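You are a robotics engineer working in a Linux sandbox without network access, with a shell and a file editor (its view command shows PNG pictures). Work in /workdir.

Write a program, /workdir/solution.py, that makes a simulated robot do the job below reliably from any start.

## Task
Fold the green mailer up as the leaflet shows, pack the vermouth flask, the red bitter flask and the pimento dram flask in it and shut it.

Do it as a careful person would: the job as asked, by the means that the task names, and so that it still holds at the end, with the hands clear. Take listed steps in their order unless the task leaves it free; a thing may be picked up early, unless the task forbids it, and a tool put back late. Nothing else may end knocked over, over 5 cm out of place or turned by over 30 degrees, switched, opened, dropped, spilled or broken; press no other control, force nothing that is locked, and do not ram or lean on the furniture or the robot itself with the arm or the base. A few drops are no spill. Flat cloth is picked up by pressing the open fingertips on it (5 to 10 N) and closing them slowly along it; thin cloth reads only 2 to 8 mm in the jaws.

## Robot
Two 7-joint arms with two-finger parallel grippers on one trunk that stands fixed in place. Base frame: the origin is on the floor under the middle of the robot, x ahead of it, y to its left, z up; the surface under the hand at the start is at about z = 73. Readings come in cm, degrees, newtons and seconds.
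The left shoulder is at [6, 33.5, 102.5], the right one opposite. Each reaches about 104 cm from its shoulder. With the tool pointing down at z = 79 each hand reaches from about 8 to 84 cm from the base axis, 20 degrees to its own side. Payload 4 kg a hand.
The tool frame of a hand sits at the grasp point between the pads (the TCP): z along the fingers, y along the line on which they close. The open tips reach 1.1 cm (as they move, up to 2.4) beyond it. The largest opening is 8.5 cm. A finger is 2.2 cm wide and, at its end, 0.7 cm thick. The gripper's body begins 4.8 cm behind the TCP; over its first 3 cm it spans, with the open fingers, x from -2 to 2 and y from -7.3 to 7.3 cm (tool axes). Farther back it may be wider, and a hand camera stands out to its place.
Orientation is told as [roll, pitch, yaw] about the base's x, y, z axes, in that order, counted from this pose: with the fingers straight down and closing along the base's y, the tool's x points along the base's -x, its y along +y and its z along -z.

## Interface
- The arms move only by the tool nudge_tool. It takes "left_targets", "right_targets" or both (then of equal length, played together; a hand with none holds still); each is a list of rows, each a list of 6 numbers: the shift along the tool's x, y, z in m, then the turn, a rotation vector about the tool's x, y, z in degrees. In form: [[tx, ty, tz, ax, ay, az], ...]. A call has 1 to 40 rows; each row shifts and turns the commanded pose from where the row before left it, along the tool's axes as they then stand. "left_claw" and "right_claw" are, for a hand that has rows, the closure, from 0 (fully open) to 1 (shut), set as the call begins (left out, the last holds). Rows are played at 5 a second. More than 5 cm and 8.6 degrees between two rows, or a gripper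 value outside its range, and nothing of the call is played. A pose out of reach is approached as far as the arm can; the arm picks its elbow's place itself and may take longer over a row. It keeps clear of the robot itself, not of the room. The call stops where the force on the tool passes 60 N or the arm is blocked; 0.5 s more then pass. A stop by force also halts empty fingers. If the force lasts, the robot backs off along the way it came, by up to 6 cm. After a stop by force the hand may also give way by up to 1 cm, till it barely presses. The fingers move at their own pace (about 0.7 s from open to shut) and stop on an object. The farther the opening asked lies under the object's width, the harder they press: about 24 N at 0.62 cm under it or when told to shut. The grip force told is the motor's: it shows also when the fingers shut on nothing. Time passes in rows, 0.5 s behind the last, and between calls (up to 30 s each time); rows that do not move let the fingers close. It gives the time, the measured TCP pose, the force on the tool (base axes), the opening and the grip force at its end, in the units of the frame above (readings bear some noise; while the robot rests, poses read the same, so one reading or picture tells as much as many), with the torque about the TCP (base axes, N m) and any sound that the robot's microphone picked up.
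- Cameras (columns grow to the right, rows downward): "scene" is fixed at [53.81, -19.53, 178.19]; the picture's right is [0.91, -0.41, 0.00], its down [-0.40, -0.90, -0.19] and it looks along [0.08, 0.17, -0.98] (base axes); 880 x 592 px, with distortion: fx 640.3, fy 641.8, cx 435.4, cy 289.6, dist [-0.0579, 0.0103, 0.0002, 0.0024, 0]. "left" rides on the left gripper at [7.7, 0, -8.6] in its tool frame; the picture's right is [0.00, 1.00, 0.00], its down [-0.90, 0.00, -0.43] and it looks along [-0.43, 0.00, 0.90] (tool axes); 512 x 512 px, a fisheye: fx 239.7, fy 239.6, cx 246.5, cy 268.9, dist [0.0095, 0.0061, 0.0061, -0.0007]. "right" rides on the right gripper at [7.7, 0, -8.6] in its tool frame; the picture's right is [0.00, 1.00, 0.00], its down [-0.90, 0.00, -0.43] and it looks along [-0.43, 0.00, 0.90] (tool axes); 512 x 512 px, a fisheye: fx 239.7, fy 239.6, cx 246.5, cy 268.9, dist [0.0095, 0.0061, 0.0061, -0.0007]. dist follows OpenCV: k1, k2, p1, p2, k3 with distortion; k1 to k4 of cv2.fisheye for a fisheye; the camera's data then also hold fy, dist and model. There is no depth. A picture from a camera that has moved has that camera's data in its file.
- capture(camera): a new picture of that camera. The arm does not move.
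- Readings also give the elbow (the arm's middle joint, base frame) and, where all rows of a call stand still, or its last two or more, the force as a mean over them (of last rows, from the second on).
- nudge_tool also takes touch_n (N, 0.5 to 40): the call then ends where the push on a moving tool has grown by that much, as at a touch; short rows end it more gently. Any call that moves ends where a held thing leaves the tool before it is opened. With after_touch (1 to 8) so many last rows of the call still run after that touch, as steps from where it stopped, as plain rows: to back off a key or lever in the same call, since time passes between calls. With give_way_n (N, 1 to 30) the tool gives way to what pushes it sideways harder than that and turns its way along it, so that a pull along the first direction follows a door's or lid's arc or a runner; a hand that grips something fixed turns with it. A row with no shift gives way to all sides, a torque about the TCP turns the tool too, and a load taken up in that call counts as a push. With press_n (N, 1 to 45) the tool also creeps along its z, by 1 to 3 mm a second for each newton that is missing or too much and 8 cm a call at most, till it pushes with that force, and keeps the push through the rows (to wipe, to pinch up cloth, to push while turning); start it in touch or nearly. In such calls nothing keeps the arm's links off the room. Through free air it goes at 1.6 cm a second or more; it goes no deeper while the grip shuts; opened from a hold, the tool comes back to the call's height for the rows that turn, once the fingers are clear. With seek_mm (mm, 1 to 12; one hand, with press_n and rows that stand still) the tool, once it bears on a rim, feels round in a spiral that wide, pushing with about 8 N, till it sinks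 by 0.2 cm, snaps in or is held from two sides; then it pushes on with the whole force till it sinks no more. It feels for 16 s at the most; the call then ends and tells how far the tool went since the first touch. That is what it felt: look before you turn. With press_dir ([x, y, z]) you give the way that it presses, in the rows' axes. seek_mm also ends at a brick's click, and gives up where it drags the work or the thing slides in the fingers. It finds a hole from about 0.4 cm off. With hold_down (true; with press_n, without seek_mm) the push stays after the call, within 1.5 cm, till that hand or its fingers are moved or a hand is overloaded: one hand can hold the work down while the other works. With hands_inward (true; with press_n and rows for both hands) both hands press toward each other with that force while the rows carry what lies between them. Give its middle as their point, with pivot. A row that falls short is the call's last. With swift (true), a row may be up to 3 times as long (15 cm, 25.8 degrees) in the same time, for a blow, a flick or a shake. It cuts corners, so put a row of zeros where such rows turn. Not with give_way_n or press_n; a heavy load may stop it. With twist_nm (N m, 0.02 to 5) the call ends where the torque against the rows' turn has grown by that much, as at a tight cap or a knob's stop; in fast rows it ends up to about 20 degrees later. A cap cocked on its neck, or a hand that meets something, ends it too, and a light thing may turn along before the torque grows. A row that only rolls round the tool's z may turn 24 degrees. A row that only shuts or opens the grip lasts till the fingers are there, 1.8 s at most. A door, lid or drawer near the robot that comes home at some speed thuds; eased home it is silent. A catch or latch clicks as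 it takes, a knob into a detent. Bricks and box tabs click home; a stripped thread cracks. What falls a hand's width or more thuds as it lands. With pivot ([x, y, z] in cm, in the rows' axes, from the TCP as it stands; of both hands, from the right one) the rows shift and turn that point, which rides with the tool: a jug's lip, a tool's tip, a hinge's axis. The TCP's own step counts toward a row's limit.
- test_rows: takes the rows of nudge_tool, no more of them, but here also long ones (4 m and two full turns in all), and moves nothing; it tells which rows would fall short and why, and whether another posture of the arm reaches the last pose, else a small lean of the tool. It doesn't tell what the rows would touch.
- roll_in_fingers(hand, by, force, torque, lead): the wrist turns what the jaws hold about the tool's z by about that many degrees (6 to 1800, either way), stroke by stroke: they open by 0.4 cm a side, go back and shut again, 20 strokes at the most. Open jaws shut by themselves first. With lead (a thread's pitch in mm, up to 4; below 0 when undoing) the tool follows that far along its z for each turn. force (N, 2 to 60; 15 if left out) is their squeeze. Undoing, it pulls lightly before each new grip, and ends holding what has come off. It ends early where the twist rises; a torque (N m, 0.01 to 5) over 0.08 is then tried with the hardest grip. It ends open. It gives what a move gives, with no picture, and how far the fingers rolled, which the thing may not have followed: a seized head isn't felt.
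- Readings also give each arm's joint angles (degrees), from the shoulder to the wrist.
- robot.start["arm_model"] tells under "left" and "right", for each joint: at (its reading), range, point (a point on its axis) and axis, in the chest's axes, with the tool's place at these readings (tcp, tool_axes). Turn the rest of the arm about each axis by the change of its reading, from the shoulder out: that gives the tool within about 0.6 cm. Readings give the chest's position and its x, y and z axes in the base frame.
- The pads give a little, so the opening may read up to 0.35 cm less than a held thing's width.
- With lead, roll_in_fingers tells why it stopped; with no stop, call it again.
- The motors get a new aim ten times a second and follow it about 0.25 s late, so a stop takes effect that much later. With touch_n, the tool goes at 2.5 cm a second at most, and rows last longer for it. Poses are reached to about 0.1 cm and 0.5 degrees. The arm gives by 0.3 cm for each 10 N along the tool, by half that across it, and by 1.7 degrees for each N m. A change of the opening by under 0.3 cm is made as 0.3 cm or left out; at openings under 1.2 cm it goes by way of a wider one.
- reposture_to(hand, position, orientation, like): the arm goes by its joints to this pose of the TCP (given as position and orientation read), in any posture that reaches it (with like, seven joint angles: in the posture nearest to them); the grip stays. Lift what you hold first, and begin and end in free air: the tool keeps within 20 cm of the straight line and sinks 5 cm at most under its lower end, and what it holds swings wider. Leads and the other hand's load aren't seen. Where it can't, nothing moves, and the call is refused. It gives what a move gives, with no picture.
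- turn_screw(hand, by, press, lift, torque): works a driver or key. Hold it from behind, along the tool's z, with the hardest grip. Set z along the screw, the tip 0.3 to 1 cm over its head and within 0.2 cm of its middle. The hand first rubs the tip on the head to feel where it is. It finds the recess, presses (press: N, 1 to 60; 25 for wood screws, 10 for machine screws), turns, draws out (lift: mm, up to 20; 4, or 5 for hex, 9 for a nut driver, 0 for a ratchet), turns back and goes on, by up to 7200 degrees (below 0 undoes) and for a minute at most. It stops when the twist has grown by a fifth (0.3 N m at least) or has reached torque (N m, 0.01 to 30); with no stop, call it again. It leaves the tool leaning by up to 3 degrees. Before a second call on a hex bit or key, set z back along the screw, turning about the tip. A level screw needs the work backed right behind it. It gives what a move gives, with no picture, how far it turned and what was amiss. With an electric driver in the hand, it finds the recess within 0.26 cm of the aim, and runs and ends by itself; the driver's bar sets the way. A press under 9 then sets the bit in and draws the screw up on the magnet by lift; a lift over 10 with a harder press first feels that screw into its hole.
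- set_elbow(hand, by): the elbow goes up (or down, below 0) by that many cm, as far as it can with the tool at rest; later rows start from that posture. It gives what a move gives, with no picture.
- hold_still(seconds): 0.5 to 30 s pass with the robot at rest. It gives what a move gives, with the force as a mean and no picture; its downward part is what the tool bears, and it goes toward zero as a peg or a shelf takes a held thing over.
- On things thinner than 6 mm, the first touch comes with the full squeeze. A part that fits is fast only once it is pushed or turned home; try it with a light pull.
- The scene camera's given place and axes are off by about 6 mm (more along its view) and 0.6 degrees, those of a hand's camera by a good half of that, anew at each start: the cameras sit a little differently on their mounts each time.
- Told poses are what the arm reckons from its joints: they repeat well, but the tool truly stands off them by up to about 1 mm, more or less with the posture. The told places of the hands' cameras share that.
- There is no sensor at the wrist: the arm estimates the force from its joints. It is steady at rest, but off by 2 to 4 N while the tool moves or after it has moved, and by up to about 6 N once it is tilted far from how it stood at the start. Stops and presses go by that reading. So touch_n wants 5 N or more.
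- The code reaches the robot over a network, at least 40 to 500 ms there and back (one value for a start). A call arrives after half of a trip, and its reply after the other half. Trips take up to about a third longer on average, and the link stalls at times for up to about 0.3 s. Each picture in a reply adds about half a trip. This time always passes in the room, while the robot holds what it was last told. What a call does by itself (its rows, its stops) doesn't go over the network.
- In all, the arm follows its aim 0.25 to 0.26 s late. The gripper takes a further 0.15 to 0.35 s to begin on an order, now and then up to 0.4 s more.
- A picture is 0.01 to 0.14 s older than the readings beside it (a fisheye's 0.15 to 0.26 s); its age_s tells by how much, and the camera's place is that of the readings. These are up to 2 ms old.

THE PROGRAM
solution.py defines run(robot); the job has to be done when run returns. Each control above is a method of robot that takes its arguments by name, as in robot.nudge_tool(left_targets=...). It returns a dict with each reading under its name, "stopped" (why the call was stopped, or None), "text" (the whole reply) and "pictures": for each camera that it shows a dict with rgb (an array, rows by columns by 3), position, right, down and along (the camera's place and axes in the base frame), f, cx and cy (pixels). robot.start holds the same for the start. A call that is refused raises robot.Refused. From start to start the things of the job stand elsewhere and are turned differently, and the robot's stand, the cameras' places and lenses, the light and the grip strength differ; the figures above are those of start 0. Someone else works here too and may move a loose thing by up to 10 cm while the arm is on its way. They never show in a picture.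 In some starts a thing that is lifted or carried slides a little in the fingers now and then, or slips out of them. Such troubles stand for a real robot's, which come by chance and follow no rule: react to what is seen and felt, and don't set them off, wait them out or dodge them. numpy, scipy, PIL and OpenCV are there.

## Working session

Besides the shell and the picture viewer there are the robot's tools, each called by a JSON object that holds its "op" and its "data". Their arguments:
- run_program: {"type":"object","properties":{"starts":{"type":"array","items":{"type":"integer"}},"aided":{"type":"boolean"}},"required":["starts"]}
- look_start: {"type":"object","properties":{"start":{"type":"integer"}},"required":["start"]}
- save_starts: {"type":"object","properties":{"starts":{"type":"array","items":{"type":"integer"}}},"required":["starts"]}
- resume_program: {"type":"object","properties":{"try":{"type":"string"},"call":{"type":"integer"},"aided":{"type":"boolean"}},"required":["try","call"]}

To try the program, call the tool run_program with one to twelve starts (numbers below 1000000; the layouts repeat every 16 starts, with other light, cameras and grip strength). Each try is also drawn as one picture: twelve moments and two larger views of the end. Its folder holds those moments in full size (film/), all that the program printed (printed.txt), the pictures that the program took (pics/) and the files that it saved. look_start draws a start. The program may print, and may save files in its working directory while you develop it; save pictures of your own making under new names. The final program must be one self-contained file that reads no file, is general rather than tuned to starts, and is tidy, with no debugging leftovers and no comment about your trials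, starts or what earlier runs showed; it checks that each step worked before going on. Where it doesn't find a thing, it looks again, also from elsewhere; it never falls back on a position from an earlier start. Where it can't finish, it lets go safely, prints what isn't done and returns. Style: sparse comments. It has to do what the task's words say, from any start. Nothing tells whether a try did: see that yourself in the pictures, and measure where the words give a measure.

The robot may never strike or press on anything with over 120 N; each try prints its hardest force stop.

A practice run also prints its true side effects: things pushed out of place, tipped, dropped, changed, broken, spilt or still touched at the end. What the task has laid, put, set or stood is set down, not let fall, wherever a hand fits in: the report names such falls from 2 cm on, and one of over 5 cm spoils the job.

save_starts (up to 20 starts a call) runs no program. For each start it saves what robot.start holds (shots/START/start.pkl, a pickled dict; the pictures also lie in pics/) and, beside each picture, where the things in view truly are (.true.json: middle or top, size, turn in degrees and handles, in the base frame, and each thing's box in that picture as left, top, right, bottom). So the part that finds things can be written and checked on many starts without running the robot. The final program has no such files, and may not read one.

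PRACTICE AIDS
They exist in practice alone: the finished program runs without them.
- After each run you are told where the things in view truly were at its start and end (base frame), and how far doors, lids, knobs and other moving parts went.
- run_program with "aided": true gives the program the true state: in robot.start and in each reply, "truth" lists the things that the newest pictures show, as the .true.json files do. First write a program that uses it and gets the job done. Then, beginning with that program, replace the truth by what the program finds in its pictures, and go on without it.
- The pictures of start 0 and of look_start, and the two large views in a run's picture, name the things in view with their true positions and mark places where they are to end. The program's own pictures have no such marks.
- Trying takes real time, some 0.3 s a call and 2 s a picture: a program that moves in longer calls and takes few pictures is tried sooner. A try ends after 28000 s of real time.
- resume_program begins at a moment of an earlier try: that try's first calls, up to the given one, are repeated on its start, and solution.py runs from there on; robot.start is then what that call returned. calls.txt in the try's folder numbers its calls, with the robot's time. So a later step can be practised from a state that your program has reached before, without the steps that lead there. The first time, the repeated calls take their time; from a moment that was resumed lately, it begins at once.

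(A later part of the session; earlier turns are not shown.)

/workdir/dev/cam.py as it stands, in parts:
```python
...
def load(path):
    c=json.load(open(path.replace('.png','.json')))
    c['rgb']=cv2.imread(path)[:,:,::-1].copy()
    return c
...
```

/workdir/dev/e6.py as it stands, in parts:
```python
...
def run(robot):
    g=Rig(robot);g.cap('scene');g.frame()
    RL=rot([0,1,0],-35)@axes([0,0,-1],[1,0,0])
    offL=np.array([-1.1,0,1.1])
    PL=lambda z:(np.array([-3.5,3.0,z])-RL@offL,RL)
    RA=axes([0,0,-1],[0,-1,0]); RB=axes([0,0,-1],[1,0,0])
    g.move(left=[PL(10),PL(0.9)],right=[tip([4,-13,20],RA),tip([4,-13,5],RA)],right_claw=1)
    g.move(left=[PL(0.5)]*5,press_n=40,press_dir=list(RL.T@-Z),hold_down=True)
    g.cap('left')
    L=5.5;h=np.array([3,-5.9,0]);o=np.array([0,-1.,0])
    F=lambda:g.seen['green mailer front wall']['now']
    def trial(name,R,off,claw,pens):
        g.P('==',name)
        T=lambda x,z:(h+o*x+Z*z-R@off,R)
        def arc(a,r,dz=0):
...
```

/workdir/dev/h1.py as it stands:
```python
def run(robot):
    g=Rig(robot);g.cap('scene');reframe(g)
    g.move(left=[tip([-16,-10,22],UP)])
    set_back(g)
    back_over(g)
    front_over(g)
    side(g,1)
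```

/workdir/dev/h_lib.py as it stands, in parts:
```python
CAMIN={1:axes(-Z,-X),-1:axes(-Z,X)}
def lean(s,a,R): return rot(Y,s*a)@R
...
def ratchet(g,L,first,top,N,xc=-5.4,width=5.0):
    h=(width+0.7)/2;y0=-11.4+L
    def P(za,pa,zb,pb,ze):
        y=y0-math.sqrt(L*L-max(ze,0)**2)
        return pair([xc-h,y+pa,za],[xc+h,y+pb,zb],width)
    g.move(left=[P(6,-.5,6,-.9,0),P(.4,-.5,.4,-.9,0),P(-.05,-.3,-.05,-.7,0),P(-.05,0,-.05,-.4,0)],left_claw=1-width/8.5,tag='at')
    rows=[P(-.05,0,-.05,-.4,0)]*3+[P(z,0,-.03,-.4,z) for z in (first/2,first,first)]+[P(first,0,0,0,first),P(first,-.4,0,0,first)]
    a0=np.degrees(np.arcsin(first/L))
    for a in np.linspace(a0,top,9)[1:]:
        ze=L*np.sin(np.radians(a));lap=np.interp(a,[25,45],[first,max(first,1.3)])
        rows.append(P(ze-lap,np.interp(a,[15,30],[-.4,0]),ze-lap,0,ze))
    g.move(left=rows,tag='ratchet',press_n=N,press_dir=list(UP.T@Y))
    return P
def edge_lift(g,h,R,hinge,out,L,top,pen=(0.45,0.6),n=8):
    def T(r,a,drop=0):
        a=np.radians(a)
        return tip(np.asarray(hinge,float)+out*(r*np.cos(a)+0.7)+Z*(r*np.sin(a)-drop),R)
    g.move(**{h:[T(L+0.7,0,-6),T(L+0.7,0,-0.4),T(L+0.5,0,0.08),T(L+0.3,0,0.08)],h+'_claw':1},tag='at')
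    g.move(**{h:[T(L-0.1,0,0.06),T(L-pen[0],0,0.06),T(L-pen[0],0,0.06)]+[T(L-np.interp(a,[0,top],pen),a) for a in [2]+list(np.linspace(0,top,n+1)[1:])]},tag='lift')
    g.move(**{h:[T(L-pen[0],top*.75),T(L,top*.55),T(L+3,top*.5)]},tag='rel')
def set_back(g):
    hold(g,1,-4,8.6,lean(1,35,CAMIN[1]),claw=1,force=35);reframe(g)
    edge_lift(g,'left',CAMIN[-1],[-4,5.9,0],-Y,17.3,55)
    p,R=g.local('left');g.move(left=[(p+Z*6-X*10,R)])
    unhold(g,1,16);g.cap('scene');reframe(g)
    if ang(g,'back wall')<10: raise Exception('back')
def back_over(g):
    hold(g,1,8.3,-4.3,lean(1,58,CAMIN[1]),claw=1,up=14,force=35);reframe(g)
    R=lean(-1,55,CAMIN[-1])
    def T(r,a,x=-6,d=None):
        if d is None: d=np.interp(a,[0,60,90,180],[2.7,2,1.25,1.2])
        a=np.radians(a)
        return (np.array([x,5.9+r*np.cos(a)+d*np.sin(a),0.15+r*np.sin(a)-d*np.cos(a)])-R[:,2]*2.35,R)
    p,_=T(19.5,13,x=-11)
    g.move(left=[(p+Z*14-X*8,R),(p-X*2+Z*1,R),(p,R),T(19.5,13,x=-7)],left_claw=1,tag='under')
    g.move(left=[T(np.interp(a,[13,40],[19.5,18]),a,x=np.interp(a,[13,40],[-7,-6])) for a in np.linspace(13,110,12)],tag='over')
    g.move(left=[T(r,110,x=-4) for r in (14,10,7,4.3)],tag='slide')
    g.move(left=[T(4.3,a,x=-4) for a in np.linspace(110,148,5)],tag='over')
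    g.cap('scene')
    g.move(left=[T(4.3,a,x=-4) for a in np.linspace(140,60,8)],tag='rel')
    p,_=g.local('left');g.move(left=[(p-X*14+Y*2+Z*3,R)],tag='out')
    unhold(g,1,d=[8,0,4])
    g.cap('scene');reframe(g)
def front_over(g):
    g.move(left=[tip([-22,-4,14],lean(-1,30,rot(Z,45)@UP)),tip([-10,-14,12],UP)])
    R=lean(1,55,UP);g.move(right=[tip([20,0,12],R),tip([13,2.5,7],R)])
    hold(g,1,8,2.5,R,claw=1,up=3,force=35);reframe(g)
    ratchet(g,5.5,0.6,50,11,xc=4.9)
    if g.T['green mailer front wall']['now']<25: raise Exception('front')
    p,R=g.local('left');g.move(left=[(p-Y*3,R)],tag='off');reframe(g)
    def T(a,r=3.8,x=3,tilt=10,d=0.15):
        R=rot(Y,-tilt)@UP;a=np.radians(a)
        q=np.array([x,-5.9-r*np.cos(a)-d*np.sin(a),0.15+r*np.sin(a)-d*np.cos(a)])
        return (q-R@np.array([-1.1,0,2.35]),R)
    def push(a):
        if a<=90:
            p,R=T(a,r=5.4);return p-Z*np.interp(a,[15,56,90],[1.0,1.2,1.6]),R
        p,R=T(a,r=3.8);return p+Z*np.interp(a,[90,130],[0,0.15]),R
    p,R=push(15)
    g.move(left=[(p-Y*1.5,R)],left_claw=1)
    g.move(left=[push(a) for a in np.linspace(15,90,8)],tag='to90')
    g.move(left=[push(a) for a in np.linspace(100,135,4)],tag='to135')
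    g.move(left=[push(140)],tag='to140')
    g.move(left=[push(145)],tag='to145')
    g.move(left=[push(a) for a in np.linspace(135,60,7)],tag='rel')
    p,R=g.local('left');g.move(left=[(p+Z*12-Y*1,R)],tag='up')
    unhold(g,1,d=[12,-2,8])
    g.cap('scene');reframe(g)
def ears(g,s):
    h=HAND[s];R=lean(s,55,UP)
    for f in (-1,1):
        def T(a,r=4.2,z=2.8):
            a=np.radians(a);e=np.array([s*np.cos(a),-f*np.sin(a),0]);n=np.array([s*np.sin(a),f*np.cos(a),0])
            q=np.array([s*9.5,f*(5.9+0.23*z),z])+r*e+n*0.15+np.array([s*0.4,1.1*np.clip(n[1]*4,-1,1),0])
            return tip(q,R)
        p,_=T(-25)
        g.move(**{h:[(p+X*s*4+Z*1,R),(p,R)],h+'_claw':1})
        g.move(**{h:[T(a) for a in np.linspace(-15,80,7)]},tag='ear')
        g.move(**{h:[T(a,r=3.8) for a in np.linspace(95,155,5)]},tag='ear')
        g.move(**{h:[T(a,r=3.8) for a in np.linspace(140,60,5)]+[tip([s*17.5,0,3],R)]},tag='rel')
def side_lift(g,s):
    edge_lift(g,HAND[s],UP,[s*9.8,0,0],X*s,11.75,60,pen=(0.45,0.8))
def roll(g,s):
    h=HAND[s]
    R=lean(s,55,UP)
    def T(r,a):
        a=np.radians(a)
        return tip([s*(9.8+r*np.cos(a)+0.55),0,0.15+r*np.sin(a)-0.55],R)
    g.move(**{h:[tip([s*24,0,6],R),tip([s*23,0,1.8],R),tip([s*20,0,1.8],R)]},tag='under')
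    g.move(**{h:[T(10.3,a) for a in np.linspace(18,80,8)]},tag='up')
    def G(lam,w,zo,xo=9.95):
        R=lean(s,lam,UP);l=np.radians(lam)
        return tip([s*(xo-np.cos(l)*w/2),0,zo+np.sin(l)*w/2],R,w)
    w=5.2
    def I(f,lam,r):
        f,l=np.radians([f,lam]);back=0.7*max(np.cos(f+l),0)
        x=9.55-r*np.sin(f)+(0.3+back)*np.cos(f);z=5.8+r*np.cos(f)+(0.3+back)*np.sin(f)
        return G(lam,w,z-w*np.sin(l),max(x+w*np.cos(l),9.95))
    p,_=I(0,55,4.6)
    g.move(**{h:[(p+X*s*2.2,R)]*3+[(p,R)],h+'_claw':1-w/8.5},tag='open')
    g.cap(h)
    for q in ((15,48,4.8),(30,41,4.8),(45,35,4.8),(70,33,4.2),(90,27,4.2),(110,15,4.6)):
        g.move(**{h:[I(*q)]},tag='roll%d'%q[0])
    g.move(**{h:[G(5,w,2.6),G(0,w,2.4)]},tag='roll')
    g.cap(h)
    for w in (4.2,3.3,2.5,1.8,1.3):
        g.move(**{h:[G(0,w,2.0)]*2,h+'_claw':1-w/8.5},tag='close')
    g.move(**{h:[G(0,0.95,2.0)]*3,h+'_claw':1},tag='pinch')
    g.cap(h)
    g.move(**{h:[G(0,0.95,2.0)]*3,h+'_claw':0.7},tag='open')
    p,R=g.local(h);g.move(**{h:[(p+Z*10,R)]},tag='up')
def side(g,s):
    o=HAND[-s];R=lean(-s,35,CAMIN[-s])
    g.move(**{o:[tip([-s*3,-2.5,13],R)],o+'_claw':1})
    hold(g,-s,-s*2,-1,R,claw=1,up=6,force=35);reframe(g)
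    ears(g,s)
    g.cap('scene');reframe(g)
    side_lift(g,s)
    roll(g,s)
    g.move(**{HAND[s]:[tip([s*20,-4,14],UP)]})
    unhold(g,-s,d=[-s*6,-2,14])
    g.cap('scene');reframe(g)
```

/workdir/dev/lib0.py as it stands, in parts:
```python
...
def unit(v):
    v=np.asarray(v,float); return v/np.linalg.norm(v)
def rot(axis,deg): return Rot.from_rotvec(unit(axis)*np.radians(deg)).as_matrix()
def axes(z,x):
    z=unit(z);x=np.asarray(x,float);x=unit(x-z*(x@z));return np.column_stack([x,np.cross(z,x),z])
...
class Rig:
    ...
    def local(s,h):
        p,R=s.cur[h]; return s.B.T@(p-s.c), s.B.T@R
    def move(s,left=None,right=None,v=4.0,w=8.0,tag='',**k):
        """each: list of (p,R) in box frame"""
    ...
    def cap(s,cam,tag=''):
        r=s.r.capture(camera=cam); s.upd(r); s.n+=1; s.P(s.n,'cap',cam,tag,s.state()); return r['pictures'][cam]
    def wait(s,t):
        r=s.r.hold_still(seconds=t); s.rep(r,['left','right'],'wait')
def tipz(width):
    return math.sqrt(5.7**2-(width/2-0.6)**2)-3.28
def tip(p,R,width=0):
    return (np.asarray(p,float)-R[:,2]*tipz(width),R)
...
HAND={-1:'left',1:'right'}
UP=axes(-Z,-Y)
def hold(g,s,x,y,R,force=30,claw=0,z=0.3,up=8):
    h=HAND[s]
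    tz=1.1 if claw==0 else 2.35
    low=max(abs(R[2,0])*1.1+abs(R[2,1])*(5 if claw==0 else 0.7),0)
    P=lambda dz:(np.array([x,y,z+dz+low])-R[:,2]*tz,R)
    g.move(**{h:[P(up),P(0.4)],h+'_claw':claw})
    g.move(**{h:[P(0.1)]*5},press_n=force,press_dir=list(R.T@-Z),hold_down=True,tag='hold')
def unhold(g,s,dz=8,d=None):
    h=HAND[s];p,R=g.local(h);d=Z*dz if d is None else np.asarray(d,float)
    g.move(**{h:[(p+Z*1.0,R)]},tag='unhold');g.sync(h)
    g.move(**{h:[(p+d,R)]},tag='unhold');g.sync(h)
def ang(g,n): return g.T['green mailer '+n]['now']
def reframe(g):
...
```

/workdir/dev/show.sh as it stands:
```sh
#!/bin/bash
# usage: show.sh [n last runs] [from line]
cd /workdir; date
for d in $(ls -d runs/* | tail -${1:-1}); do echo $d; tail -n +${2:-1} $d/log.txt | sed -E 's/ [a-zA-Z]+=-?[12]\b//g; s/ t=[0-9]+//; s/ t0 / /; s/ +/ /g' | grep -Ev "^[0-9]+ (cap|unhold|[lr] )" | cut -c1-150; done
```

```bash
cd /workdir
python3 - <<'E'
import re
s=open('/workdir/dev/h_lib.py').read()
def sub(name,new):
    global s
    m=re.search(r'^def %s\(.*?(?=^def |\Z)'%name,s,re.S|re.M); s=s[:m.start()]+new.lstrip('\n')+s[m.end():]
sub('pair','''
AWAY=axes(-Z,Y)
''')
sub('ratchet','''
def ratchet(g,h,R0,hinge,out,L,first,top,pen,w=5.0,N=None):
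    al=np.cross(Z,out);sp=w+0.7;hinge=np.asarray(hinge,float)
    def P(ze,za,pa,zb,pb,t=0):
        e=math.sqrt(L*L-max(ze,0)**2);tt=np.tan(np.radians(t))
        a=hinge+out*(e-pa-(ze-za)*tt)+Z*za-al*sp/2;b=hinge+out*(e-pb-(ze-zb)*tt)+Z*zb+al*sp/2
        y=unit(b-a);z=rot(al,t)@-Z;z=unit(z-y*(z@y));R=np.column_stack([np.cross(y,z),y,z])
        if R[:,0]@R0[:,0]<0: R=R@np.diag([-1,-1,1.])
        return ((a+b)/2-z*tipz(w)+R[:,0]*1.1*np.sign(R[:,0]@out),R)
    d=-0.05
    g.move(**{h:[P(0,6,-.5,6,-.9),P(0,.4,-.5,.4,-.9),P(0,d,-.3,d,-.7),P(0,d,0,d,-.4)],h+'_claw':1-w/8.5},tag='at')
    rows=[P(0,d,pen,d,-.4)]*(3 if N else 2)+[P(z,z,pen,d,-.4) for z in (first/2,first,first)]+[P(first,first,pen,d,0),P(first,first,pen,d,pen),P(first,first,-.3,d,pen)]
    a0=np.degrees(np.arcsin(first/L))
    for a in np.linspace(a0,top,11)[1:]:
        ze=L*np.sin(np.radians(a));lap=np.interp(a,[25,45],[first,max(first,1.3)]);zb=ze-lap
        t=np.interp(zb,[0.1,1.2],[0,15]);p=pen*np.interp(a,[15,35],[1,0.2])
        rows.append(P(ze,zb,np.interp(a,[15,30],[-.3,p]),zb,p,t))
    k=dict(press_n=N,press_dir=list(R0.T@-out)) if N else {}
    g.move(**{h:rows},tag='ratchet',**k)
    def back(a1):
        rows=[P(z,z-1.3,0,z-1.3,0,15) for z in L*np.sin(np.radians(np.linspace(top,a1,4)[1:]))]
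        p,R=rows[-1];g.move(**{h:rows+[(p+out*2,R)]},tag='rel')
    return back
''')
sub('edge_lift','')
sub('set_back','''
def set_back(g):
    g.move(left=[tip([-14,-10,20],CAMIN[-1]),tip([-10,-14,12],AWAY)])
    hold(g,1,-4,8.6,lean(1,35,CAMIN[1]),claw=1,force=35);reframe(g)
    ratchet(g,'left',AWAY,[-5.4,5.9,0],-Y,17.3,1.6,52,0.5)(16)
    p,R=g.local('left');g.move(left=[(p+Z*12-X*10,R)])
    unhold(g,1,16);g.cap('scene');reframe(g)
    if ang(g,'back wall')<10: raise Exception('back')
''')
sub('side_lift','''
def side_lift(g,s):
    ratchet(g,HAND[s],CAMIN[s],[s*9.8,0,0],X*s,11.9,1.2,65,0.5,w=5.6)(18)
''')
s=s.replace("g.move(left=[tip([-22,-4,14],lean(-1,30,rot(Z,45)@UP)),tip([-10,-14,12],UP)])","g.move(left=[tip([-22,-4,14],lean(-1,30,rot(Z,45)@CAMIN[-1])),tip([-10,-14,12],AWAY)])")
s=s.replace("ratchet(g,5.5,0.6,50,11,xc=4.9)","ratchet(g,'left',AWAY,[4.9,-5.9,0],-Y,5.5,0.55,50,0,N=12)")
s=s.replace("R=rot(Y,-tilt)@UP;a=np.radians(a)","R=rot(X,8)@rot(Y,-tilt)@AWAY;a=np.radians(a)").replace("return (q-R@np.array([-1.1,0,2.35]),R)","return (q-R@np.array([1.1,0,2.38]),R)")
s=s.replace("g.move(**{o:[tip([-s*3,-2.5,13],R)],o+'_claw':1})","g.move(**{o:[tip([-s*3,-4,13],R)],o+'_claw':1})")
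open('/workdir/dev/h_lib.py','w').write(s)
E
sed -i '/tip(\[-16,-10,22\],UP)/d' dev/h1.py
cat dev/lib0.py dev/h_lib.py dev/h1.py > solution.py
```

```text
(no output)
```

{"op": "run_program", "data": {"starts": [1], "aided": true}}

```text
start 1: the program crashed; ended at 26 s after 11 calls; force stops 0; side effects: none; picture: runs/016_start1/film.png
truly, at the start (base frame, cm): green mailer middle [42.6, 16.0, 73.1], turned -94.0 degrees; vermouth flask middle [31.9, -9.3, 74.1], turned 152.0 degrees; green mailer inside top [43.0, 16.0, 73.3], turned -94.0 degrees; red bitter flask middle [57.6, -3.6, 74.1], turned 110.0 degrees; pimento dram flask middle [56.7, -16.8, 74.1], turned 165.0 degrees; green mailer right inner wall middle [41.4, -2.7, 73.1], turned to 0.0 degrees (shut 90.0, open 0.0); green mailer right wall top middle [41.6, 0.4, 73.1], turned to 0.0 degrees (shut 90.0, open 0.0); green mailer right back ear middle [50.3, 3.4, 73.1], turned to 0.0 degrees (shut 90.0, open 0.0); green mailer right lid wing middle [59.1, 4.2, 73.1], turned to 0.0 degrees (shut 90.0, open 0.0); green mailer right outer wall middle [41.8, 3.5, 73.1], turned to -0.0 degrees (shut 90.0, open 0.0); green mailer left outer wall middle [43.4, 28.6, 73.1], turned to -0.0 degrees (shut 90.0, open 0.0); green mailer left wall top middle [43.5, 31.7, 73.1], turned to 0.0 degrees (shut 90.0, open 0.0); green mailer left back ear middle [51.8, 27.6, 73.1], turned to 0.0 degrees (shut 90.0, open 0.0); green mailer left inner wall middle [43.7, 34.7, 73.1], turned to 0.0 degrees (shut 90.0, open 0.0); green mailer left front ear middle [34.8, 28.6, 73.1], turned to -0.0 degrees (shut 90.0, open 0.0); green mailer back wall middle [51.2, 15.5, 73.1], turned to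 -0.0 degrees (shut 90.0, open 0.0)
truly, at the end (base frame, cm): green mailer middle [43.0, 16.4, 73.2], turned -94.0 degrees; vermouth flask middle [31.9, -9.3, 74.1], turned 152.0 degrees; green mailer inside top [43.4, 16.4, 73.3], turned -94.0 degrees; red bitter flask middle [57.6, -3.6, 74.1], turned 110.0 degrees; pimento dram flask middle [56.7, -16.8, 74.1], turned 165.0 degrees; green mailer left front ear middle [35.3, 29.0, 73.2], turned to 0.0 degrees (shut 90.0, open 0.0); green mailer back wall middle [51.7, 15.8, 73.2], turned to -0.0 degrees (shut 90.0, open 0.0); green mailer lid middle [60.1, 15.2, 73.2], turned to 0.0 degrees (shut 90.0, open 0.0); green mailer left back ear middle [52.3, 27.9, 73.2], turned to 0.1 degrees (shut 90.0, open 0.0); green mailer left outer wall middle [43.9, 28.9, 73.2], turned to 0.7 degrees (shut 90.0, open 0.0); green mailer left wall top middle [44.1, 32.0, 73.2], turned to -0.0 degrees (shut 90.0, open 0.0); green mailer left inner wall middle [44.3, 35.1, 73.3], turned to -0.0 degrees (shut 90.0, open 0.0); green mailer front wall middle [34.4, 17.0, 73.2], turned to 0.9 degrees (shut 90.0, open 0.0); green mailer left lid wing middle [61.0, 25.9, 73.2], turned to 0.1 degrees (shut 90.0, open 0.0); green mailer right back ear middle [50.7, 3.7, 73.2], turned to 0.1 degrees (shut 90.0, open 0.0); green mailer right lid wing middle [59.5, 4.5, 73.2], turned to 0.1 degrees (shut 90.0, open 0.0)
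truly, parts that move: green mailer right inner wall turns from 90 (shut) to 0 (open) degrees: 0 at the start, 0 to 0 on the way, 0 at the end; green mailer right wall top turns from 90 (shut) to 0 (open) degrees: 0 at the start, 0 to 0 on the way, 0 at the end; green mailer right back ear turns from 90 (shut) to 0 (open) degrees: 0 at the start, 0 to 0.1 on the way, 0.1 at the end; green mailer right lid wing turns from 90 (shut) to 0 (open) degrees: 0 at the start, 0 to 0.1 on the way, 0.1 at the end; green mailer right outer wall turns from 90 (shut) to 0 (open) degrees: -0 at the start, -0 to 0.7 on the way, 0.7 at the end; green mailer left outer wall turns from 90 (shut) to 0 (open) degrees: -0 at the start, -0 to 0.7 on the way, 0.7 at the end; green mailer left wall top turns from 90 (shut) to 0 (open) degrees: 0 at the start, 0 to 0 on the way, -0 at the end; green mailer left back ear turns from 90 (shut) to 0 (open) degrees: 0 at the start, 0 to 0.1 on the way, 0.1 at the end
Traceback (most recent call last):
  File "solution.py", line 239, in run
    set_back(g)
    ~~~~~~~~^^^
  File "solution.py", line 140, in set_back
    if ang(g,'back wall')<10: raise Exception('back')
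                              ^^^^^^^^^^^^^^^^^^^^^^^
Exception: back
```

```bash
/workdir/dev/show.sh
```

```text
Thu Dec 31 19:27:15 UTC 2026
runs/016_start1
4 hold r -2.83,8.76,2.84 f11,-7,33 w0.0 | box -0.2,0.1,0.2 -94 
5 at l -5.43,-12.85,2.10 f0,-0,3 w5.0 | box 0.0,0.0,0.2 -94 
6 ratchet l -5.06,-12.65,2.97 f0,-7,-1 w5.0 | box -0.3,0.5,0.4 -94 t3 B=3 left hand out of reach, approached as far as the arm can: row 12 (row 12: jo
7 rel l -5.01,-12.66,2.78 f-1,-7,2 w5.0 | box -0.3,0.5,0.4 -94 t2 left hand out of reach, approached as far as the arm can: row 1 (row 1: joint 4 at i
```

```bash
cd /workdir; sed -n 6p runs/016_start1/log.txt | cut -c90-700; python3 - <<'E'
import pickle,numpy as np
st=pickle.load(open('shots/1/start.pkl','rb'))
for j in st['arm_model']['left']['joints'] if 'joints' in st['arm_model']['left'] else [st['arm_model']['left']]: print(j)
print({k:v for k,v in st['arm_model']['left'].items() if k!='joints'})
f=open('runs/016_start1/replies.pkl','rb')
try:
    while 1:
        r=pickle.load(f);print(r['left_joint angles'],r['left_position'],r['left_elbow'])
except EOFError: pass
E
```

```text
left hand out of reach, approached as far as the arm can: row 12 (row 12: joint 4 at its end (1 is at the shoulder); short by 0.2 cm and 7.0 degrees)
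{'at': [-38.99, 27.13, -69.73, 87.16, 25.52, 83.4, 148.37], 'range': [[-175.0, 175.0], [-126.0, 126.0], [-175.0, 175.0], [2.0, 145.0], [-175.0, 175.0], [-117.0, 117.0], [-175.0, 175.0]], 'point': [[6.0, 33.0, -12.84], [5.66, 33.42, 0.0], [12.72, 39.95, 18.72], [19.9, 45.48, 37.72], [37.26, 34.13, 35.62], [46.22, 28.6, 34.42], [46.23, 28.58, 17.68]], 'axis': [[0.0, 0.0, -1.0], [-0.6292, 0.7772, 0.0], [0.3544, 0.2869, 0.89], [0.4309, 0.7946, -0.4277], [0.8464, -0.5202, -0.1136], [0.5237, 0.8519, 0.0003], [0.0013, -0.0005, -1.0]], 'slides': [False, False, False, False, False, False, False], 'tcp': [46.25, 28.57, 3.47], 'tool_axes': [[-1.0, -0.001, -0.0013], [-0.001, 1.0, -0.0005], [0.0013, -0.0005, -1.0]]}
{'at': [-38.99, 27.13, -69.73, 87.16, 25.52, 83.4, 148.37], 'range': [[-175.0, 175.0], [-126.0, 126.0], [-175.0, 175.0], [2.0, 145.0], [-175.0, 175.0], [-117.0, 117.0], [-175.0, 175.0]], 'point': [[6.0, 33.0, -12.84], [5.66, 33.42, 0.0], [12.72, 39.95, 18.72], [19.9, 45.48, 37.72], [37.26, 34.13, 35.62], [46.22, 28.6, 34.42], [46.23, 28.58, 17.68]], 'axis': [[0.0, 0.0, -1.0], [-0.6292, 0.7772, 0.0], [0.3544, 0.2869, 0.89], [0.4309, 0.7946, -0.4277], [0.8464, -0.5202, -0.1136], [0.5237, 0.8519, 0.0003], [0.0013, -0.0005, -1.0]], 'slides': [False, False, False, False, False, False, False], 'tcp': [46.25, 28.57, 3.47], 'tool_axes': [[-1.0, -0.001, -0.0013], [-0.001, 1.0, -0.0005], [0.0013, -0.0005, -1.0]]}
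[-16.4, 11.4, -35.0, 135.6, 10.8, 35.8, -23.3] [29.29, 26.81, 87.35] [13.42, 35.89, 143.82]
[-16.5, 11.3, -35.1, 135.7, 10.8, 35.7, -23.0] [29.29, 26.84, 87.36] [13.42, 35.89, 143.82]
[-16.5, 11.3, -35.1, 135.7, 10.8, 35.7, -23.0] [29.2, 26.77, 87.37] [13.42, 35.89, 143.82]
[17.6, 34.6, -7.3, 140.3, 36.8, 6.8, -52.8] [30.21, 22.42, 75.1] [28.89, 26.29, 137.2]
[51.3, 34.0, 20.6, 145.0, 41.2, -1.6, -79.8] [30.39, 22.04, 75.97] [21.27, 14.91, 137.19]
[51.6, 34.5, 21.2, 145.1, 41.1, -2.3, -79.7] [30.38, 21.99, 75.78] [21.41, 14.52, 137.01]
[-40.5, 9.3, -60.6, 139.5, 32.0, 33.2, -50.4] [31.01, 30.69, 88.65] [10.2, 37.71, 144.08]
[-40.5, 9.2, -60.6, 139.5, 32.0, 33.1, -50.4] [31.03, 30.71, 88.64] [10.2, 37.71, 144.08]
[-40.5, 9.2, -60.6, 139.5, 32.0, 33.1, -50.4] [31.06, 30.72, 88.62] [10.2, 37.71, 144.08]
```

```bash
cd /workdir
python3 - <<'E'
import re
s=open('/workdir/dev/h_lib.py').read()
def sub(name,new):
    global s
    m=re.search(r'^def %s\(.*?(?=^def |\Z)'%name,s,re.S|re.M); s=s[:m.start()]+new.lstrip('\n')+s[m.end():]
sub('set_back','''
def set_back(g):
    g.move(right=[tip([22,-6,20],CAMIN[1]),tip([12,-14,12],AWAY)])
    hold(g,-1,4,8.6,lean(-1,35,CAMIN[-1]),claw=1,force=35);reframe(g)
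    ratchet(g,'right',AWAY,[5.0,5.9,0],-Y,17.3,1.6,52,0.5)(16)
    p,R=g.local('right');g.move(right=[(p+Z*12+X*12,R)])
    unhold(g,-1,16);g.cap('scene');reframe(g)
    if ang(g,'back wall')<10: raise Exception('back')
''')
sub('back_over','''
def back_over(g):
    hold(g,-1,-8.3,-4.3,lean(-1,58,CAMIN[-1]),claw=1,up=14,force=35);reframe(g)
    R=lean(1,55,CAMIN[1])
    def T(r,a,x=6,d=None):
        if d is None: d=np.interp(a,[0,60,90,180],[2.7,2,1.25,1.2])
        a=np.radians(a)
        return (np.array([x,5.9+r*np.cos(a)+d*np.sin(a),0.15+r*np.sin(a)-d*np.cos(a)])-R[:,2]*2.35,R)
    p,_=T(19.5,13,x=11)
    g.move(right=[(p+Z*14+X*8,R),(p+X*2+Z*1,R),(p,R),T(19.5,13,x=7)],right_claw=1,tag='under')
    g.move(right=[T(np.interp(a,[13,40],[19.5,18]),a,x=np.interp(a,[13,40],[7,6])) for a in np.linspace(13,110,12)],tag='over')
    g.move(right=[T(r,110,x=4) for r in (14,10,7,4.3)],tag='slide')
    g.move(right=[T(4.3,a,x=4) for a in np.linspace(110,148,5)],tag='over')
    g.cap('scene')
    g.move(right=[T(4.3,a,x=4) for a in np.linspace(140,60,8)],tag='rel')
    p,_=g.local('right');g.move(right=[(p+X*14+Y*2+Z*3,R)],tag='out')
    unhold(g,-1,d=[-8,0,4])
    g.cap('scene');reframe(g)
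''')
s=s.replace("g.move(left=[tip([-22,-4,14],lean(-1,30,rot(Z,45)@CAMIN[-1])),tip([-10,-14,12],AWAY)])","g.move(right=[tip([22,-6,14],lean(1,30,rot(Z,-45)@CAMIN[1])),tip([10,-14,12],AWAY)])")
s=s.replace("R=lean(1,55,UP);g.move(right=[tip([20,0,12],R),tip([13,2.5,7],R)])\n    hold(g,1,8,2.5,R","R=lean(-1,55,UP);g.move(left=[tip([-20,0,12],R),tip([-13,2.5,7],R)])\n    hold(g,-1,-8,2.5,R")
a=s.index("    ratchet(g,'left',AWAY,[4.9");b=s.index("def ears")
t=s[a:b].replace("'left'","'right'").replace("left=","right=").replace("left_claw","right_claw").replace("[4.9,","[-4.7,").replace("x=3,tilt=10","x=-3,tilt=-10").replace("unhold(g,1,d=[12,-2,8])","unhold(g,-1,d=[-12,-2,8])\n    g.move(right=[tip([14,-10,16],CAMIN[1]),tip([22,-8,12],UP)])")
s=s[:a]+t+s[b:]
open('/workdir/dev/h_lib.py','w').write(s)
E
cat dev/lib0.py dev/h_lib.py dev/h1.py > solution.py
```

```text
(no output)
```

{"op": "run_program", "data": {"starts": [1], "aided": true}}

```text
start 1: the program ran to its end; ended at 160 s after 81 calls; force stops 0; side effects: none; picture: runs/017_start1/film.png
truly, at the start (base frame, cm): green mailer middle [42.6, 16.0, 73.1], turned -94.0 degrees; vermouth flask middle [31.9, -9.3, 74.1], turned 152.0 degrees; green mailer inside top [43.0, 16.0, 73.3], turned -94.0 degrees; red bitter flask middle [57.6, -3.6, 74.1], turned 110.0 degrees; pimento dram flask middle [56.7, -16.8, 74.1], turned 165.0 degrees; green mailer right inner wall middle [41.4, -2.7, 73.1], turned to 0.0 degrees (shut 90.0, open 0.0); green mailer right wall top middle [41.6, 0.4, 73.1], turned to 0.0 degrees (shut 90.0, open 0.0); green mailer right back ear middle [50.3, 3.4, 73.1], turned to 0.0 degrees (shut 90.0, open 0.0); green mailer right lid wing middle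 [59.1, 4.2, 73.1], turned to 0.0 degrees (shut 90.0, open 0.0); green mailer right outer wall middle [41.8, 3.5, 73.1], turned to -0.0 degrees (shut 90.0, open 0.0); green mailer left outer wall middle [43.4, 28.6, 73.1], turned to -0.0 degrees (shut 90.0, open 0.0); green mailer left wall top middle [43.5, 31.7, 73.1], turned to 0.0 degrees (shut 90.0, open 0.0); green mailer left back ear middle [51.8, 27.6, 73.1], turned to 0.0 degrees (shut 90.0, open 0.0); green mailer left inner wall middle [43.7, 34.7, 73.1], turned to 0.0 degrees (shut 90.0, open 0.0); green mailer left front ear middle [34.8, 28.6, 73.1], turned to -0.0 degrees (shut 90.0, open 0.0); green mailer back wall middle [51.2, 15.5, 73.1], turned to -0.0 degrees (shut 90.0, open 0.0)
truly, at the end (base frame, cm): green mailer middle [43.6, 16.5, 73.1], turned -88.0 degrees; vermouth flask middle [31.9, -9.3, 74.1], turned 152.0 degrees; green mailer inside top [44.0, 16.5, 73.3], turned -88.0 degrees; red bitter flask middle [57.6, -3.6, 74.1], turned 110.0 degrees; pimento dram flask middle [56.7, -16.8, 74.1], turned 165.0 degrees; green mailer right inner wall middle [44.1, 1.9, 80.5], turned to 8.1 degrees (shut 90.0, open 0.0); green mailer right wall top middle [44.1, 2.9, 77.6], turned to 14.5 degrees (shut 90.0, open 0.0); green mailer left lid wing middle [53.3, 27.6, 83.6], turned to -1.2 degrees (shut 90.0, open 0.0); green mailer left front ear middle [36.3, 28.4, 75.6], turned to -0.7 degrees (shut 90.0, open 0.0); green mailer right front ear middle [39.5, 6.0, 76.5], turned to 71.0 degrees (shut 90.0, open 0.0); green mailer left outer wall middle [43.1, 29.1, 73.2], turned to 0.1 degrees (shut 90.0, open 0.0); green mailer right outer wall middle [44.0, 4.9, 75.2], turned to 48.9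 degrees (shut 90.0, open 0.0); green mailer lid middle [53.6, 16.9, 83.5], turned to 16.2 degrees (shut 90.0, open 0.0); green mailer front wall middle [36.7, 16.3, 75.7], turned to 69.5 degrees (shut 90.0, open 0.0); green mailer left back ear middle [50.4, 28.9, 75.4], turned to -1.7 degrees (shut 90.0, open 0.0); green mailer right lid wing middle [54.0, 6.2, 83.6], turned to 1.3 degrees (shut 90.0, open 0.0)
truly, parts that move: green mailer right inner wall turns from 90 (shut) to 0 (open) degrees: 0 at the start, 0 to 21.8 on the way, 8.1 at the end; green mailer right wall top turns from 90 (shut) to 0 (open) degrees: 0 at the start, 0 to 34.6 on the way, 14.5 at the end; green mailer right back ear turns from 90 (shut) to 0 (open) degrees: 0 at the start, -13.1 to 147 on the way, 77.4 at the end; green mailer right lid wing turns from 90 (shut) to 0 (open) degrees: 0 at the start, 0 to 3.6 on the way, 1.3 at the end; green mailer right outer wall turns from 90 (shut) to 0 (open) degrees: -0 at the start, -0 to 88.9 on the way, 48.9 at the end; green mailer left outer wall turns from 90 (shut) to 0 (open) degrees: -0 at the start, -0 to 2.7 on the way, 0.1 at the end; green mailer left wall top turns from 90 (shut) to 0 (open) degrees: 0 at the start, 0 to 0 on the way, -0 at the end; green mailer left back ear turns from 90 (shut) to 0 (open) degrees: 0 at the start, -13.1 to 0 on the way, -1.7 at the end
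```

```bash
/workdir/dev/show.sh
```

```text
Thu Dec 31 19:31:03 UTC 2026
runs/017_start1
4 hold l 2.69,8.61,2.79 f-6,-6,35 w0.0 | box 0.0,0.0,0.2 -94 
5 at r 4.94,-12.82,2.12 f0,0,1 w5.0 | 
6 ratchet r 5.01,-6.07,13.77 f1,-4,-2 w5.0 | box -0.0,2.2,4.7 -94 t50 F=6 B=50 lo=3 ro=3 
7 rel r 5.09,-14.06,5.25 f-1,1,-0 w5.0 | box -0.0,0.3,2.0 -94 t18 B=18 ro=4 
13 hold l -10.33,-4.32,2.37 f-7,2,33 w0.0 | box 0.0,-0.3,0.1 -94 B=17 
14 under r 8.97,25.50,3.41 f-2,3,0 w0.0 | box 0.0,0.0,0.1 -94 B=17 
15 over r 7.88,0.90,18.82 f1,4,0 w0.0 | box 0.0,-0.1,0.1 -94 B=104 L=9 
16 slide r 5.80,5.61,6.01 f-2,2,3 w0.0 | box -0.6,1.0,0.1 -87 B=127 L=18 
17 over r 6.13,3.86,5.26 f2,12,9 w0.0 | box -0.3,0.6,0.1 -90 B=141 L=12 lbe=-11 rbe=-11 lw=-6 
19 rel r 5.83,9.59,4.26 f0,3,-0 w0.0 | box -0.3,0.6,0.2 -90 B=112 rw=4 
20 out r 19.84,11.72,7.19 f-2,1,-1 w0.0 | box -0.3,0.6,0.1 -90 
27 hold l -10.09,2.43,2.17 f-5,-2,36 w0.0 | box 0.1,0.0,0.1 -90 B=72 L=17 
28 at r -4.80,-12.73,2.12 f-0,-2,3 w5.0 | box 0.0,0.0,0.1 -90 B=72 L=17 
29 ratchet r -4.78,-11.10,4.63 f-1,-12,2 w5.1 | box -0.0,0.5,0.1 -88 F=42 B=72 L=17 
30 off r -4.64,-13.23,4.45 f1,1,0 w5.0 | F=17 B=72 L=17 
32 to90 r -2.53,-7.11,6.07 f-0,-6,2 w0.0 | box 0.0,0.1,0.1 -88 F=95 B=72 L=17 
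33 to135 r -2.49,-4.57,5.20 f-1,-8,3 w0.0 | F=136 B=72 L=17 
34 to140 r -2.49,-4.40,5.06 f1,-10,5 w0.0 | F=138 B=72 L=17 lfe=-6 rfe=-6 
35 to145 r -2.50,-4.26,4.92 f2,-10,7 w0.0 | F=141 B=72 L=17 lfe=-13 rfe=-13 
36 rel r -2.40,-9.31,5.58 f-0,1,-0 w0.0 | F=76 B=72 L=17 
37 up r -2.50,-10.43,17.54 f0,1,-0 w0.0 | F=76 B=72 L=17 
44 hold l -3.40,-0.96,2.82 f-4,-5,36 w0.0 | F=76 B=72 L=16 
46 ear r 13.07,-2.69,4.26 f1,-0,-0 w0.0 | F=81 B=72 L=16 rfe=74 
47 ear r 8.82,-3.04,4.21 f-1,4,1 w0.0 | F=71 B=72 L=16 rfe=140 
48 rel r 19.82,0.38,4.46 f-1,1,0 w0.0 | F=70 B=72 L=16 rfe=71 
50 ear r 13.13,3.68,4.21 f1,3,0 w0.0 | F=70 B=75 rfe=71 rbe=72 
51 ear r 8.91,4.33,4.20 f0,-1,1 w0.0 | F=70 B=60 rfe=71 rbe=147 
52 rel r 19.90,0.42,4.42 f-0,4,0 w0.0 | F=70 B=60 rfe=71 rbe=77 
54 at r 23.46,0.35,2.01 f2,1,4 w5.7 | box 0.0,0.0,0.1 -88 F=70 B=60 L=16 rfe=71 
55 ratchet r 16.33,0.47,11.23 f3,-0,0 w5.7 | F=70 B=60 rfe=71 rbe=77 ro=39 rt=35 ri=13 
56 rel r 24.70,0.40,4.10 f-2,1,0 w5.7 | F=70 B=60 L=16 rfe=71 ro=15 rt=14 
57 under r 22.42,0.53,3.55 f5,1,8 w5.7 | F=70 B=60 rfe=71 rbe=77 ro=15 rt=14 
58 up r 14.43,0.51,11.24 f2,2,0 w5.7 | F=70 B=60 rfe=71 rbe=77 ro=44 rt=29 ri=8 
59 open r 13.81,0.54,9.57 f1,3,1 w5.3 | F=70 B=60 rfe=72 rbe=77 ro=51 rt=25 ri=5 
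61 roll15 r 12.56,0.53,10.04 f1,1,-2 w5.3 | F=70 B=60 rfe=77 rbe=77 ro=60 rt=20 ri=3 
62 roll30 r 11.27,0.56,10.18 f3,1,1 w5.2 | F=70 B=60 rfe=80 rbe=77 ro=68 rt=20 ri=3 
63 roll45 r 10.16,0.58,9.75 f1,1,2 w5.3 | F=70 B=60 rfe=84 rbe=81 ro=76 rt=18 
64 roll70 r 9.44,0.52,7.85 f1,1,-0 w5.3 | F=70 B=60 rfe=86 rbe=85 ro=81 rt=14 
65 roll90 r 9.09,0.70,6.87 f2,2,1 w5.3 | F=70 B=60 rfe=85 rbe=84 ro=80 rt=14 
66 roll110 r 8.45,0.66,6.34 f3,-0,9 w5.3 | F=70 B=60 rfe=86 rbe=84 ro=80 rt=24 ri=7 
67 roll r 7.44,0.63,5.58 f0,-3,17 w5.3 | F=70 B=60 rfe=88 rbe=90 ro=88 rt=30 ri=12 
69 close r 7.84,0.63,5.77 f0,-3,24 w4.5 | F=70 B=60 rfe=88 rbe=89 ro=88 rt=21 ri=18 
70 close r 8.38,0.66,6.12 f2,-4,27 w3.5 | F=70 B=60 rfe=89 rbe=89 ro=89 rt=9 ri=22 
71 close r 8.70,0.70,6.27 f1,-2,28 w3.2 | F=70 B=60 rfe=89 rbe=89 ro=88 rt=9 ri=19 
72 close r 9.01,0.69,6.42 f2,-2,32 w2.9 | F=70 B=60 rfe=89 rbe=89 ro=89 rt=7 ri=16 
73 close r 9.10,0.72,6.43 f2,-2,32 w2.9 | F=70 B=60 rfe=89 rbe=88 ro=88 rt=7 ri=16 
74 pinch r 9.42,0.71,6.42 f2,-2,32 w2.9 | F=70 B=60 rfe=87 rbe=86 ro=84 rt=10 ri=16 
76 open r 9.29,0.65,6.64 f2,-1,3 w2.6 | F=70 B=60 rfe=86 rbe=85 ro=83 rt=14 ri=8 
77 up r 9.79,0.53,14.46 f0,-1,-1 w2.6 | F=70 B=60 rfe=71 rbe=77 ro=49 rt=14 ri=8 
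```

```bash
cd /workdir
python3 - <<'E'
import re
s=open('/workdir/dev/h_lib.py').read()
a=s.index("    g.move(right=[T(r,110,x=4)");b=s.index("    p,_=g.local('right');g.move(right=[(p+X*14")
s=s[:a]+"""    g.move(right=[T(18,a) for a in np.linspace(110,143,5)],tag='over')
    g.cap('scene');g.wait(15)
    g.move(right=[T(18,a) for a in np.linspace(140,55,12)],tag='rel')
"""+s[b:]
s=s.replace("    g.move(right=[push(140)],tag='to140')\n    g.move(right=[push(145)],tag='to145')\n","    g.move(right=[push(138)],tag='to138');g.wait(15)\n")
s=s.replace("tip([s*20,0,1.8],R)]},tag='under')","tip([s*20,0,1.8],R)],h+'_claw':1},tag='under')")
open('/workdir/dev/h_lib.py','w').write(s)
E
cat dev/lib0.py dev/h_lib.py dev/h1.py > solution.py
```

```text
(no output)
```

{"op": "run_program", "data": {"starts": [1], "aided": true}}

```text
start 1: the program ran to its end; ended at 187 s after 81 calls; force stops 0; side effects: none; picture: runs/018_start1/film.png
truly, at the start (base frame, cm): green mailer middle [42.6, 16.0, 73.1], turned -94.0 degrees; vermouth flask middle [31.9, -9.3, 74.1], turned 152.0 degrees; green mailer inside top [43.0, 16.0, 73.3], turned -94.0 degrees; red bitter flask middle [57.6, -3.6, 74.1], turned 110.0 degrees; pimento dram flask middle [56.7, -16.8, 74.1], turned 165.0 degrees; green mailer right inner wall middle [41.4, -2.7, 73.1], turned to 0.0 degrees (shut 90.0, open 0.0); green mailer right wall top middle [41.6, 0.4, 73.1], turned to 0.0 degrees (shut 90.0, open 0.0); green mailer right back ear middle [50.3, 3.4, 73.1], turned to 0.0 degrees (shut 90.0, open 0.0); green mailer right lid wing middle [59.1, 4.2, 73.1], turned to 0.0 degrees (shut 90.0, open 0.0); green mailer right outer wall middle [41.8, 3.5, 73.1], turned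 to -0.0 degrees (shut 90.0, open 0.0); green mailer left outer wall middle [43.4, 28.6, 73.1], turned to -0.0 degrees (shut 90.0, open 0.0); green mailer left wall top middle [43.5, 31.7, 73.1], turned to 0.0 degrees (shut 90.0, open 0.0); green mailer left back ear middle [51.8, 27.6, 73.1], turned to 0.0 degrees (shut 90.0, open 0.0); green mailer left inner wall middle [43.7, 34.7, 73.1], turned to 0.0 degrees (shut 90.0, open 0.0); green mailer left front ear middle [34.8, 28.6, 73.1], turned to -0.0 degrees (shut 90.0, open 0.0); green mailer back wall middle [51.2, 15.5, 73.1], turned to -0.0 degrees (shut 90.0, open 0.0)
truly, at the end (base frame, cm): green mailer middle [42.8, 16.2, 73.1], turned -92.0 degrees; vermouth flask middle [31.9, -9.3, 74.1], turned 152.0 degrees; green mailer inside top [43.2, 16.2, 73.3], turned -92.0 degrees; red bitter flask middle [57.6, -3.6, 74.1], turned 110.0 degrees; pimento dram flask middle [56.7, -16.8, 74.1], turned 165.0 degrees; green mailer right inner wall middle [42.5, 4.5, 80.0], turned to 63.9 degrees (shut 90.0, open 0.0); green mailer right wall top middle [42.5, 2.7, 77.7], turned to 19.9 degrees (shut 90.0, open 0.0); green mailer left lid wing middle [52.8, 26.6, 83.9], turned to 0.0 degrees (shut 90.0, open 0.0); green mailer left front ear middle [36.5, 28.4, 75.7], turned to -0.8 degrees (shut 90.0, open 0.0); green mailer right front ear middle [38.4, 6.1, 76.3], turned to 75.0 degrees (shut 90.0, open 0.0); green mailer right outer wall middle [42.5, 4.6, 75.3], turned to 50.7 degrees (shut 90.0, open 0.0); green mailer left outer wall middle [43.1, 28.8, 73.2], turned to 0.1 degrees (shut 90.0, open 0.0); green mailer lid middle [52.5, 15.9, 83.7], turned to 0.8 degrees (shut 90.0, open 0.0); green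 mailer front wall middle [36.2, 16.3, 75.8], turned to 74.9 degrees (shut 90.0, open 0.0); green mailer left back ear middle [50.0, 28.1, 75.6], turned to -1.3 degrees (shut 90.0, open 0.0); green mailer right lid wing middle [52.2, 5.2, 83.9], turned to 0.2 degrees (shut 90.0, open 0.0)
truly, parts that move: green mailer right inner wall turns from 90 (shut) to 0 (open) degrees: 0 at the start, 0 to 109.3 on the way, 63.9 at the end; green mailer right wall top turns from 90 (shut) to 0 (open) degrees: 0 at the start, 0 to 47.8 on the way, 19.9 at the end; green mailer right back ear turns from 90 (shut) to 0 (open) degrees: 0 at the start, -1.3 to 154.4 on the way, 79.1 at the end; green mailer right lid wing turns from 90 (shut) to 0 (open) degrees: 0 at the start, 0 to 0.2 on the way, 0.2 at the end; green mailer right outer wall turns from 90 (shut) to 0 (open) degrees: -0 at the start, -0 to 94.6 on the way, 50.7 at the end; green mailer left outer wall turns from 90 (shut) to 0 (open) degrees: -0 at the start, -0 to 2.7 on the way, 0.1 at the end; green mailer left wall top turns from 90 (shut) to 0 (open) degrees: 0 at the start, 0 to 0 on the way, -0 at the end; green mailer left back ear turns from 90 (shut) to 0 (open) degrees: 0 at the start, -2.1 to 0 on the way, -1.3 at the end
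```

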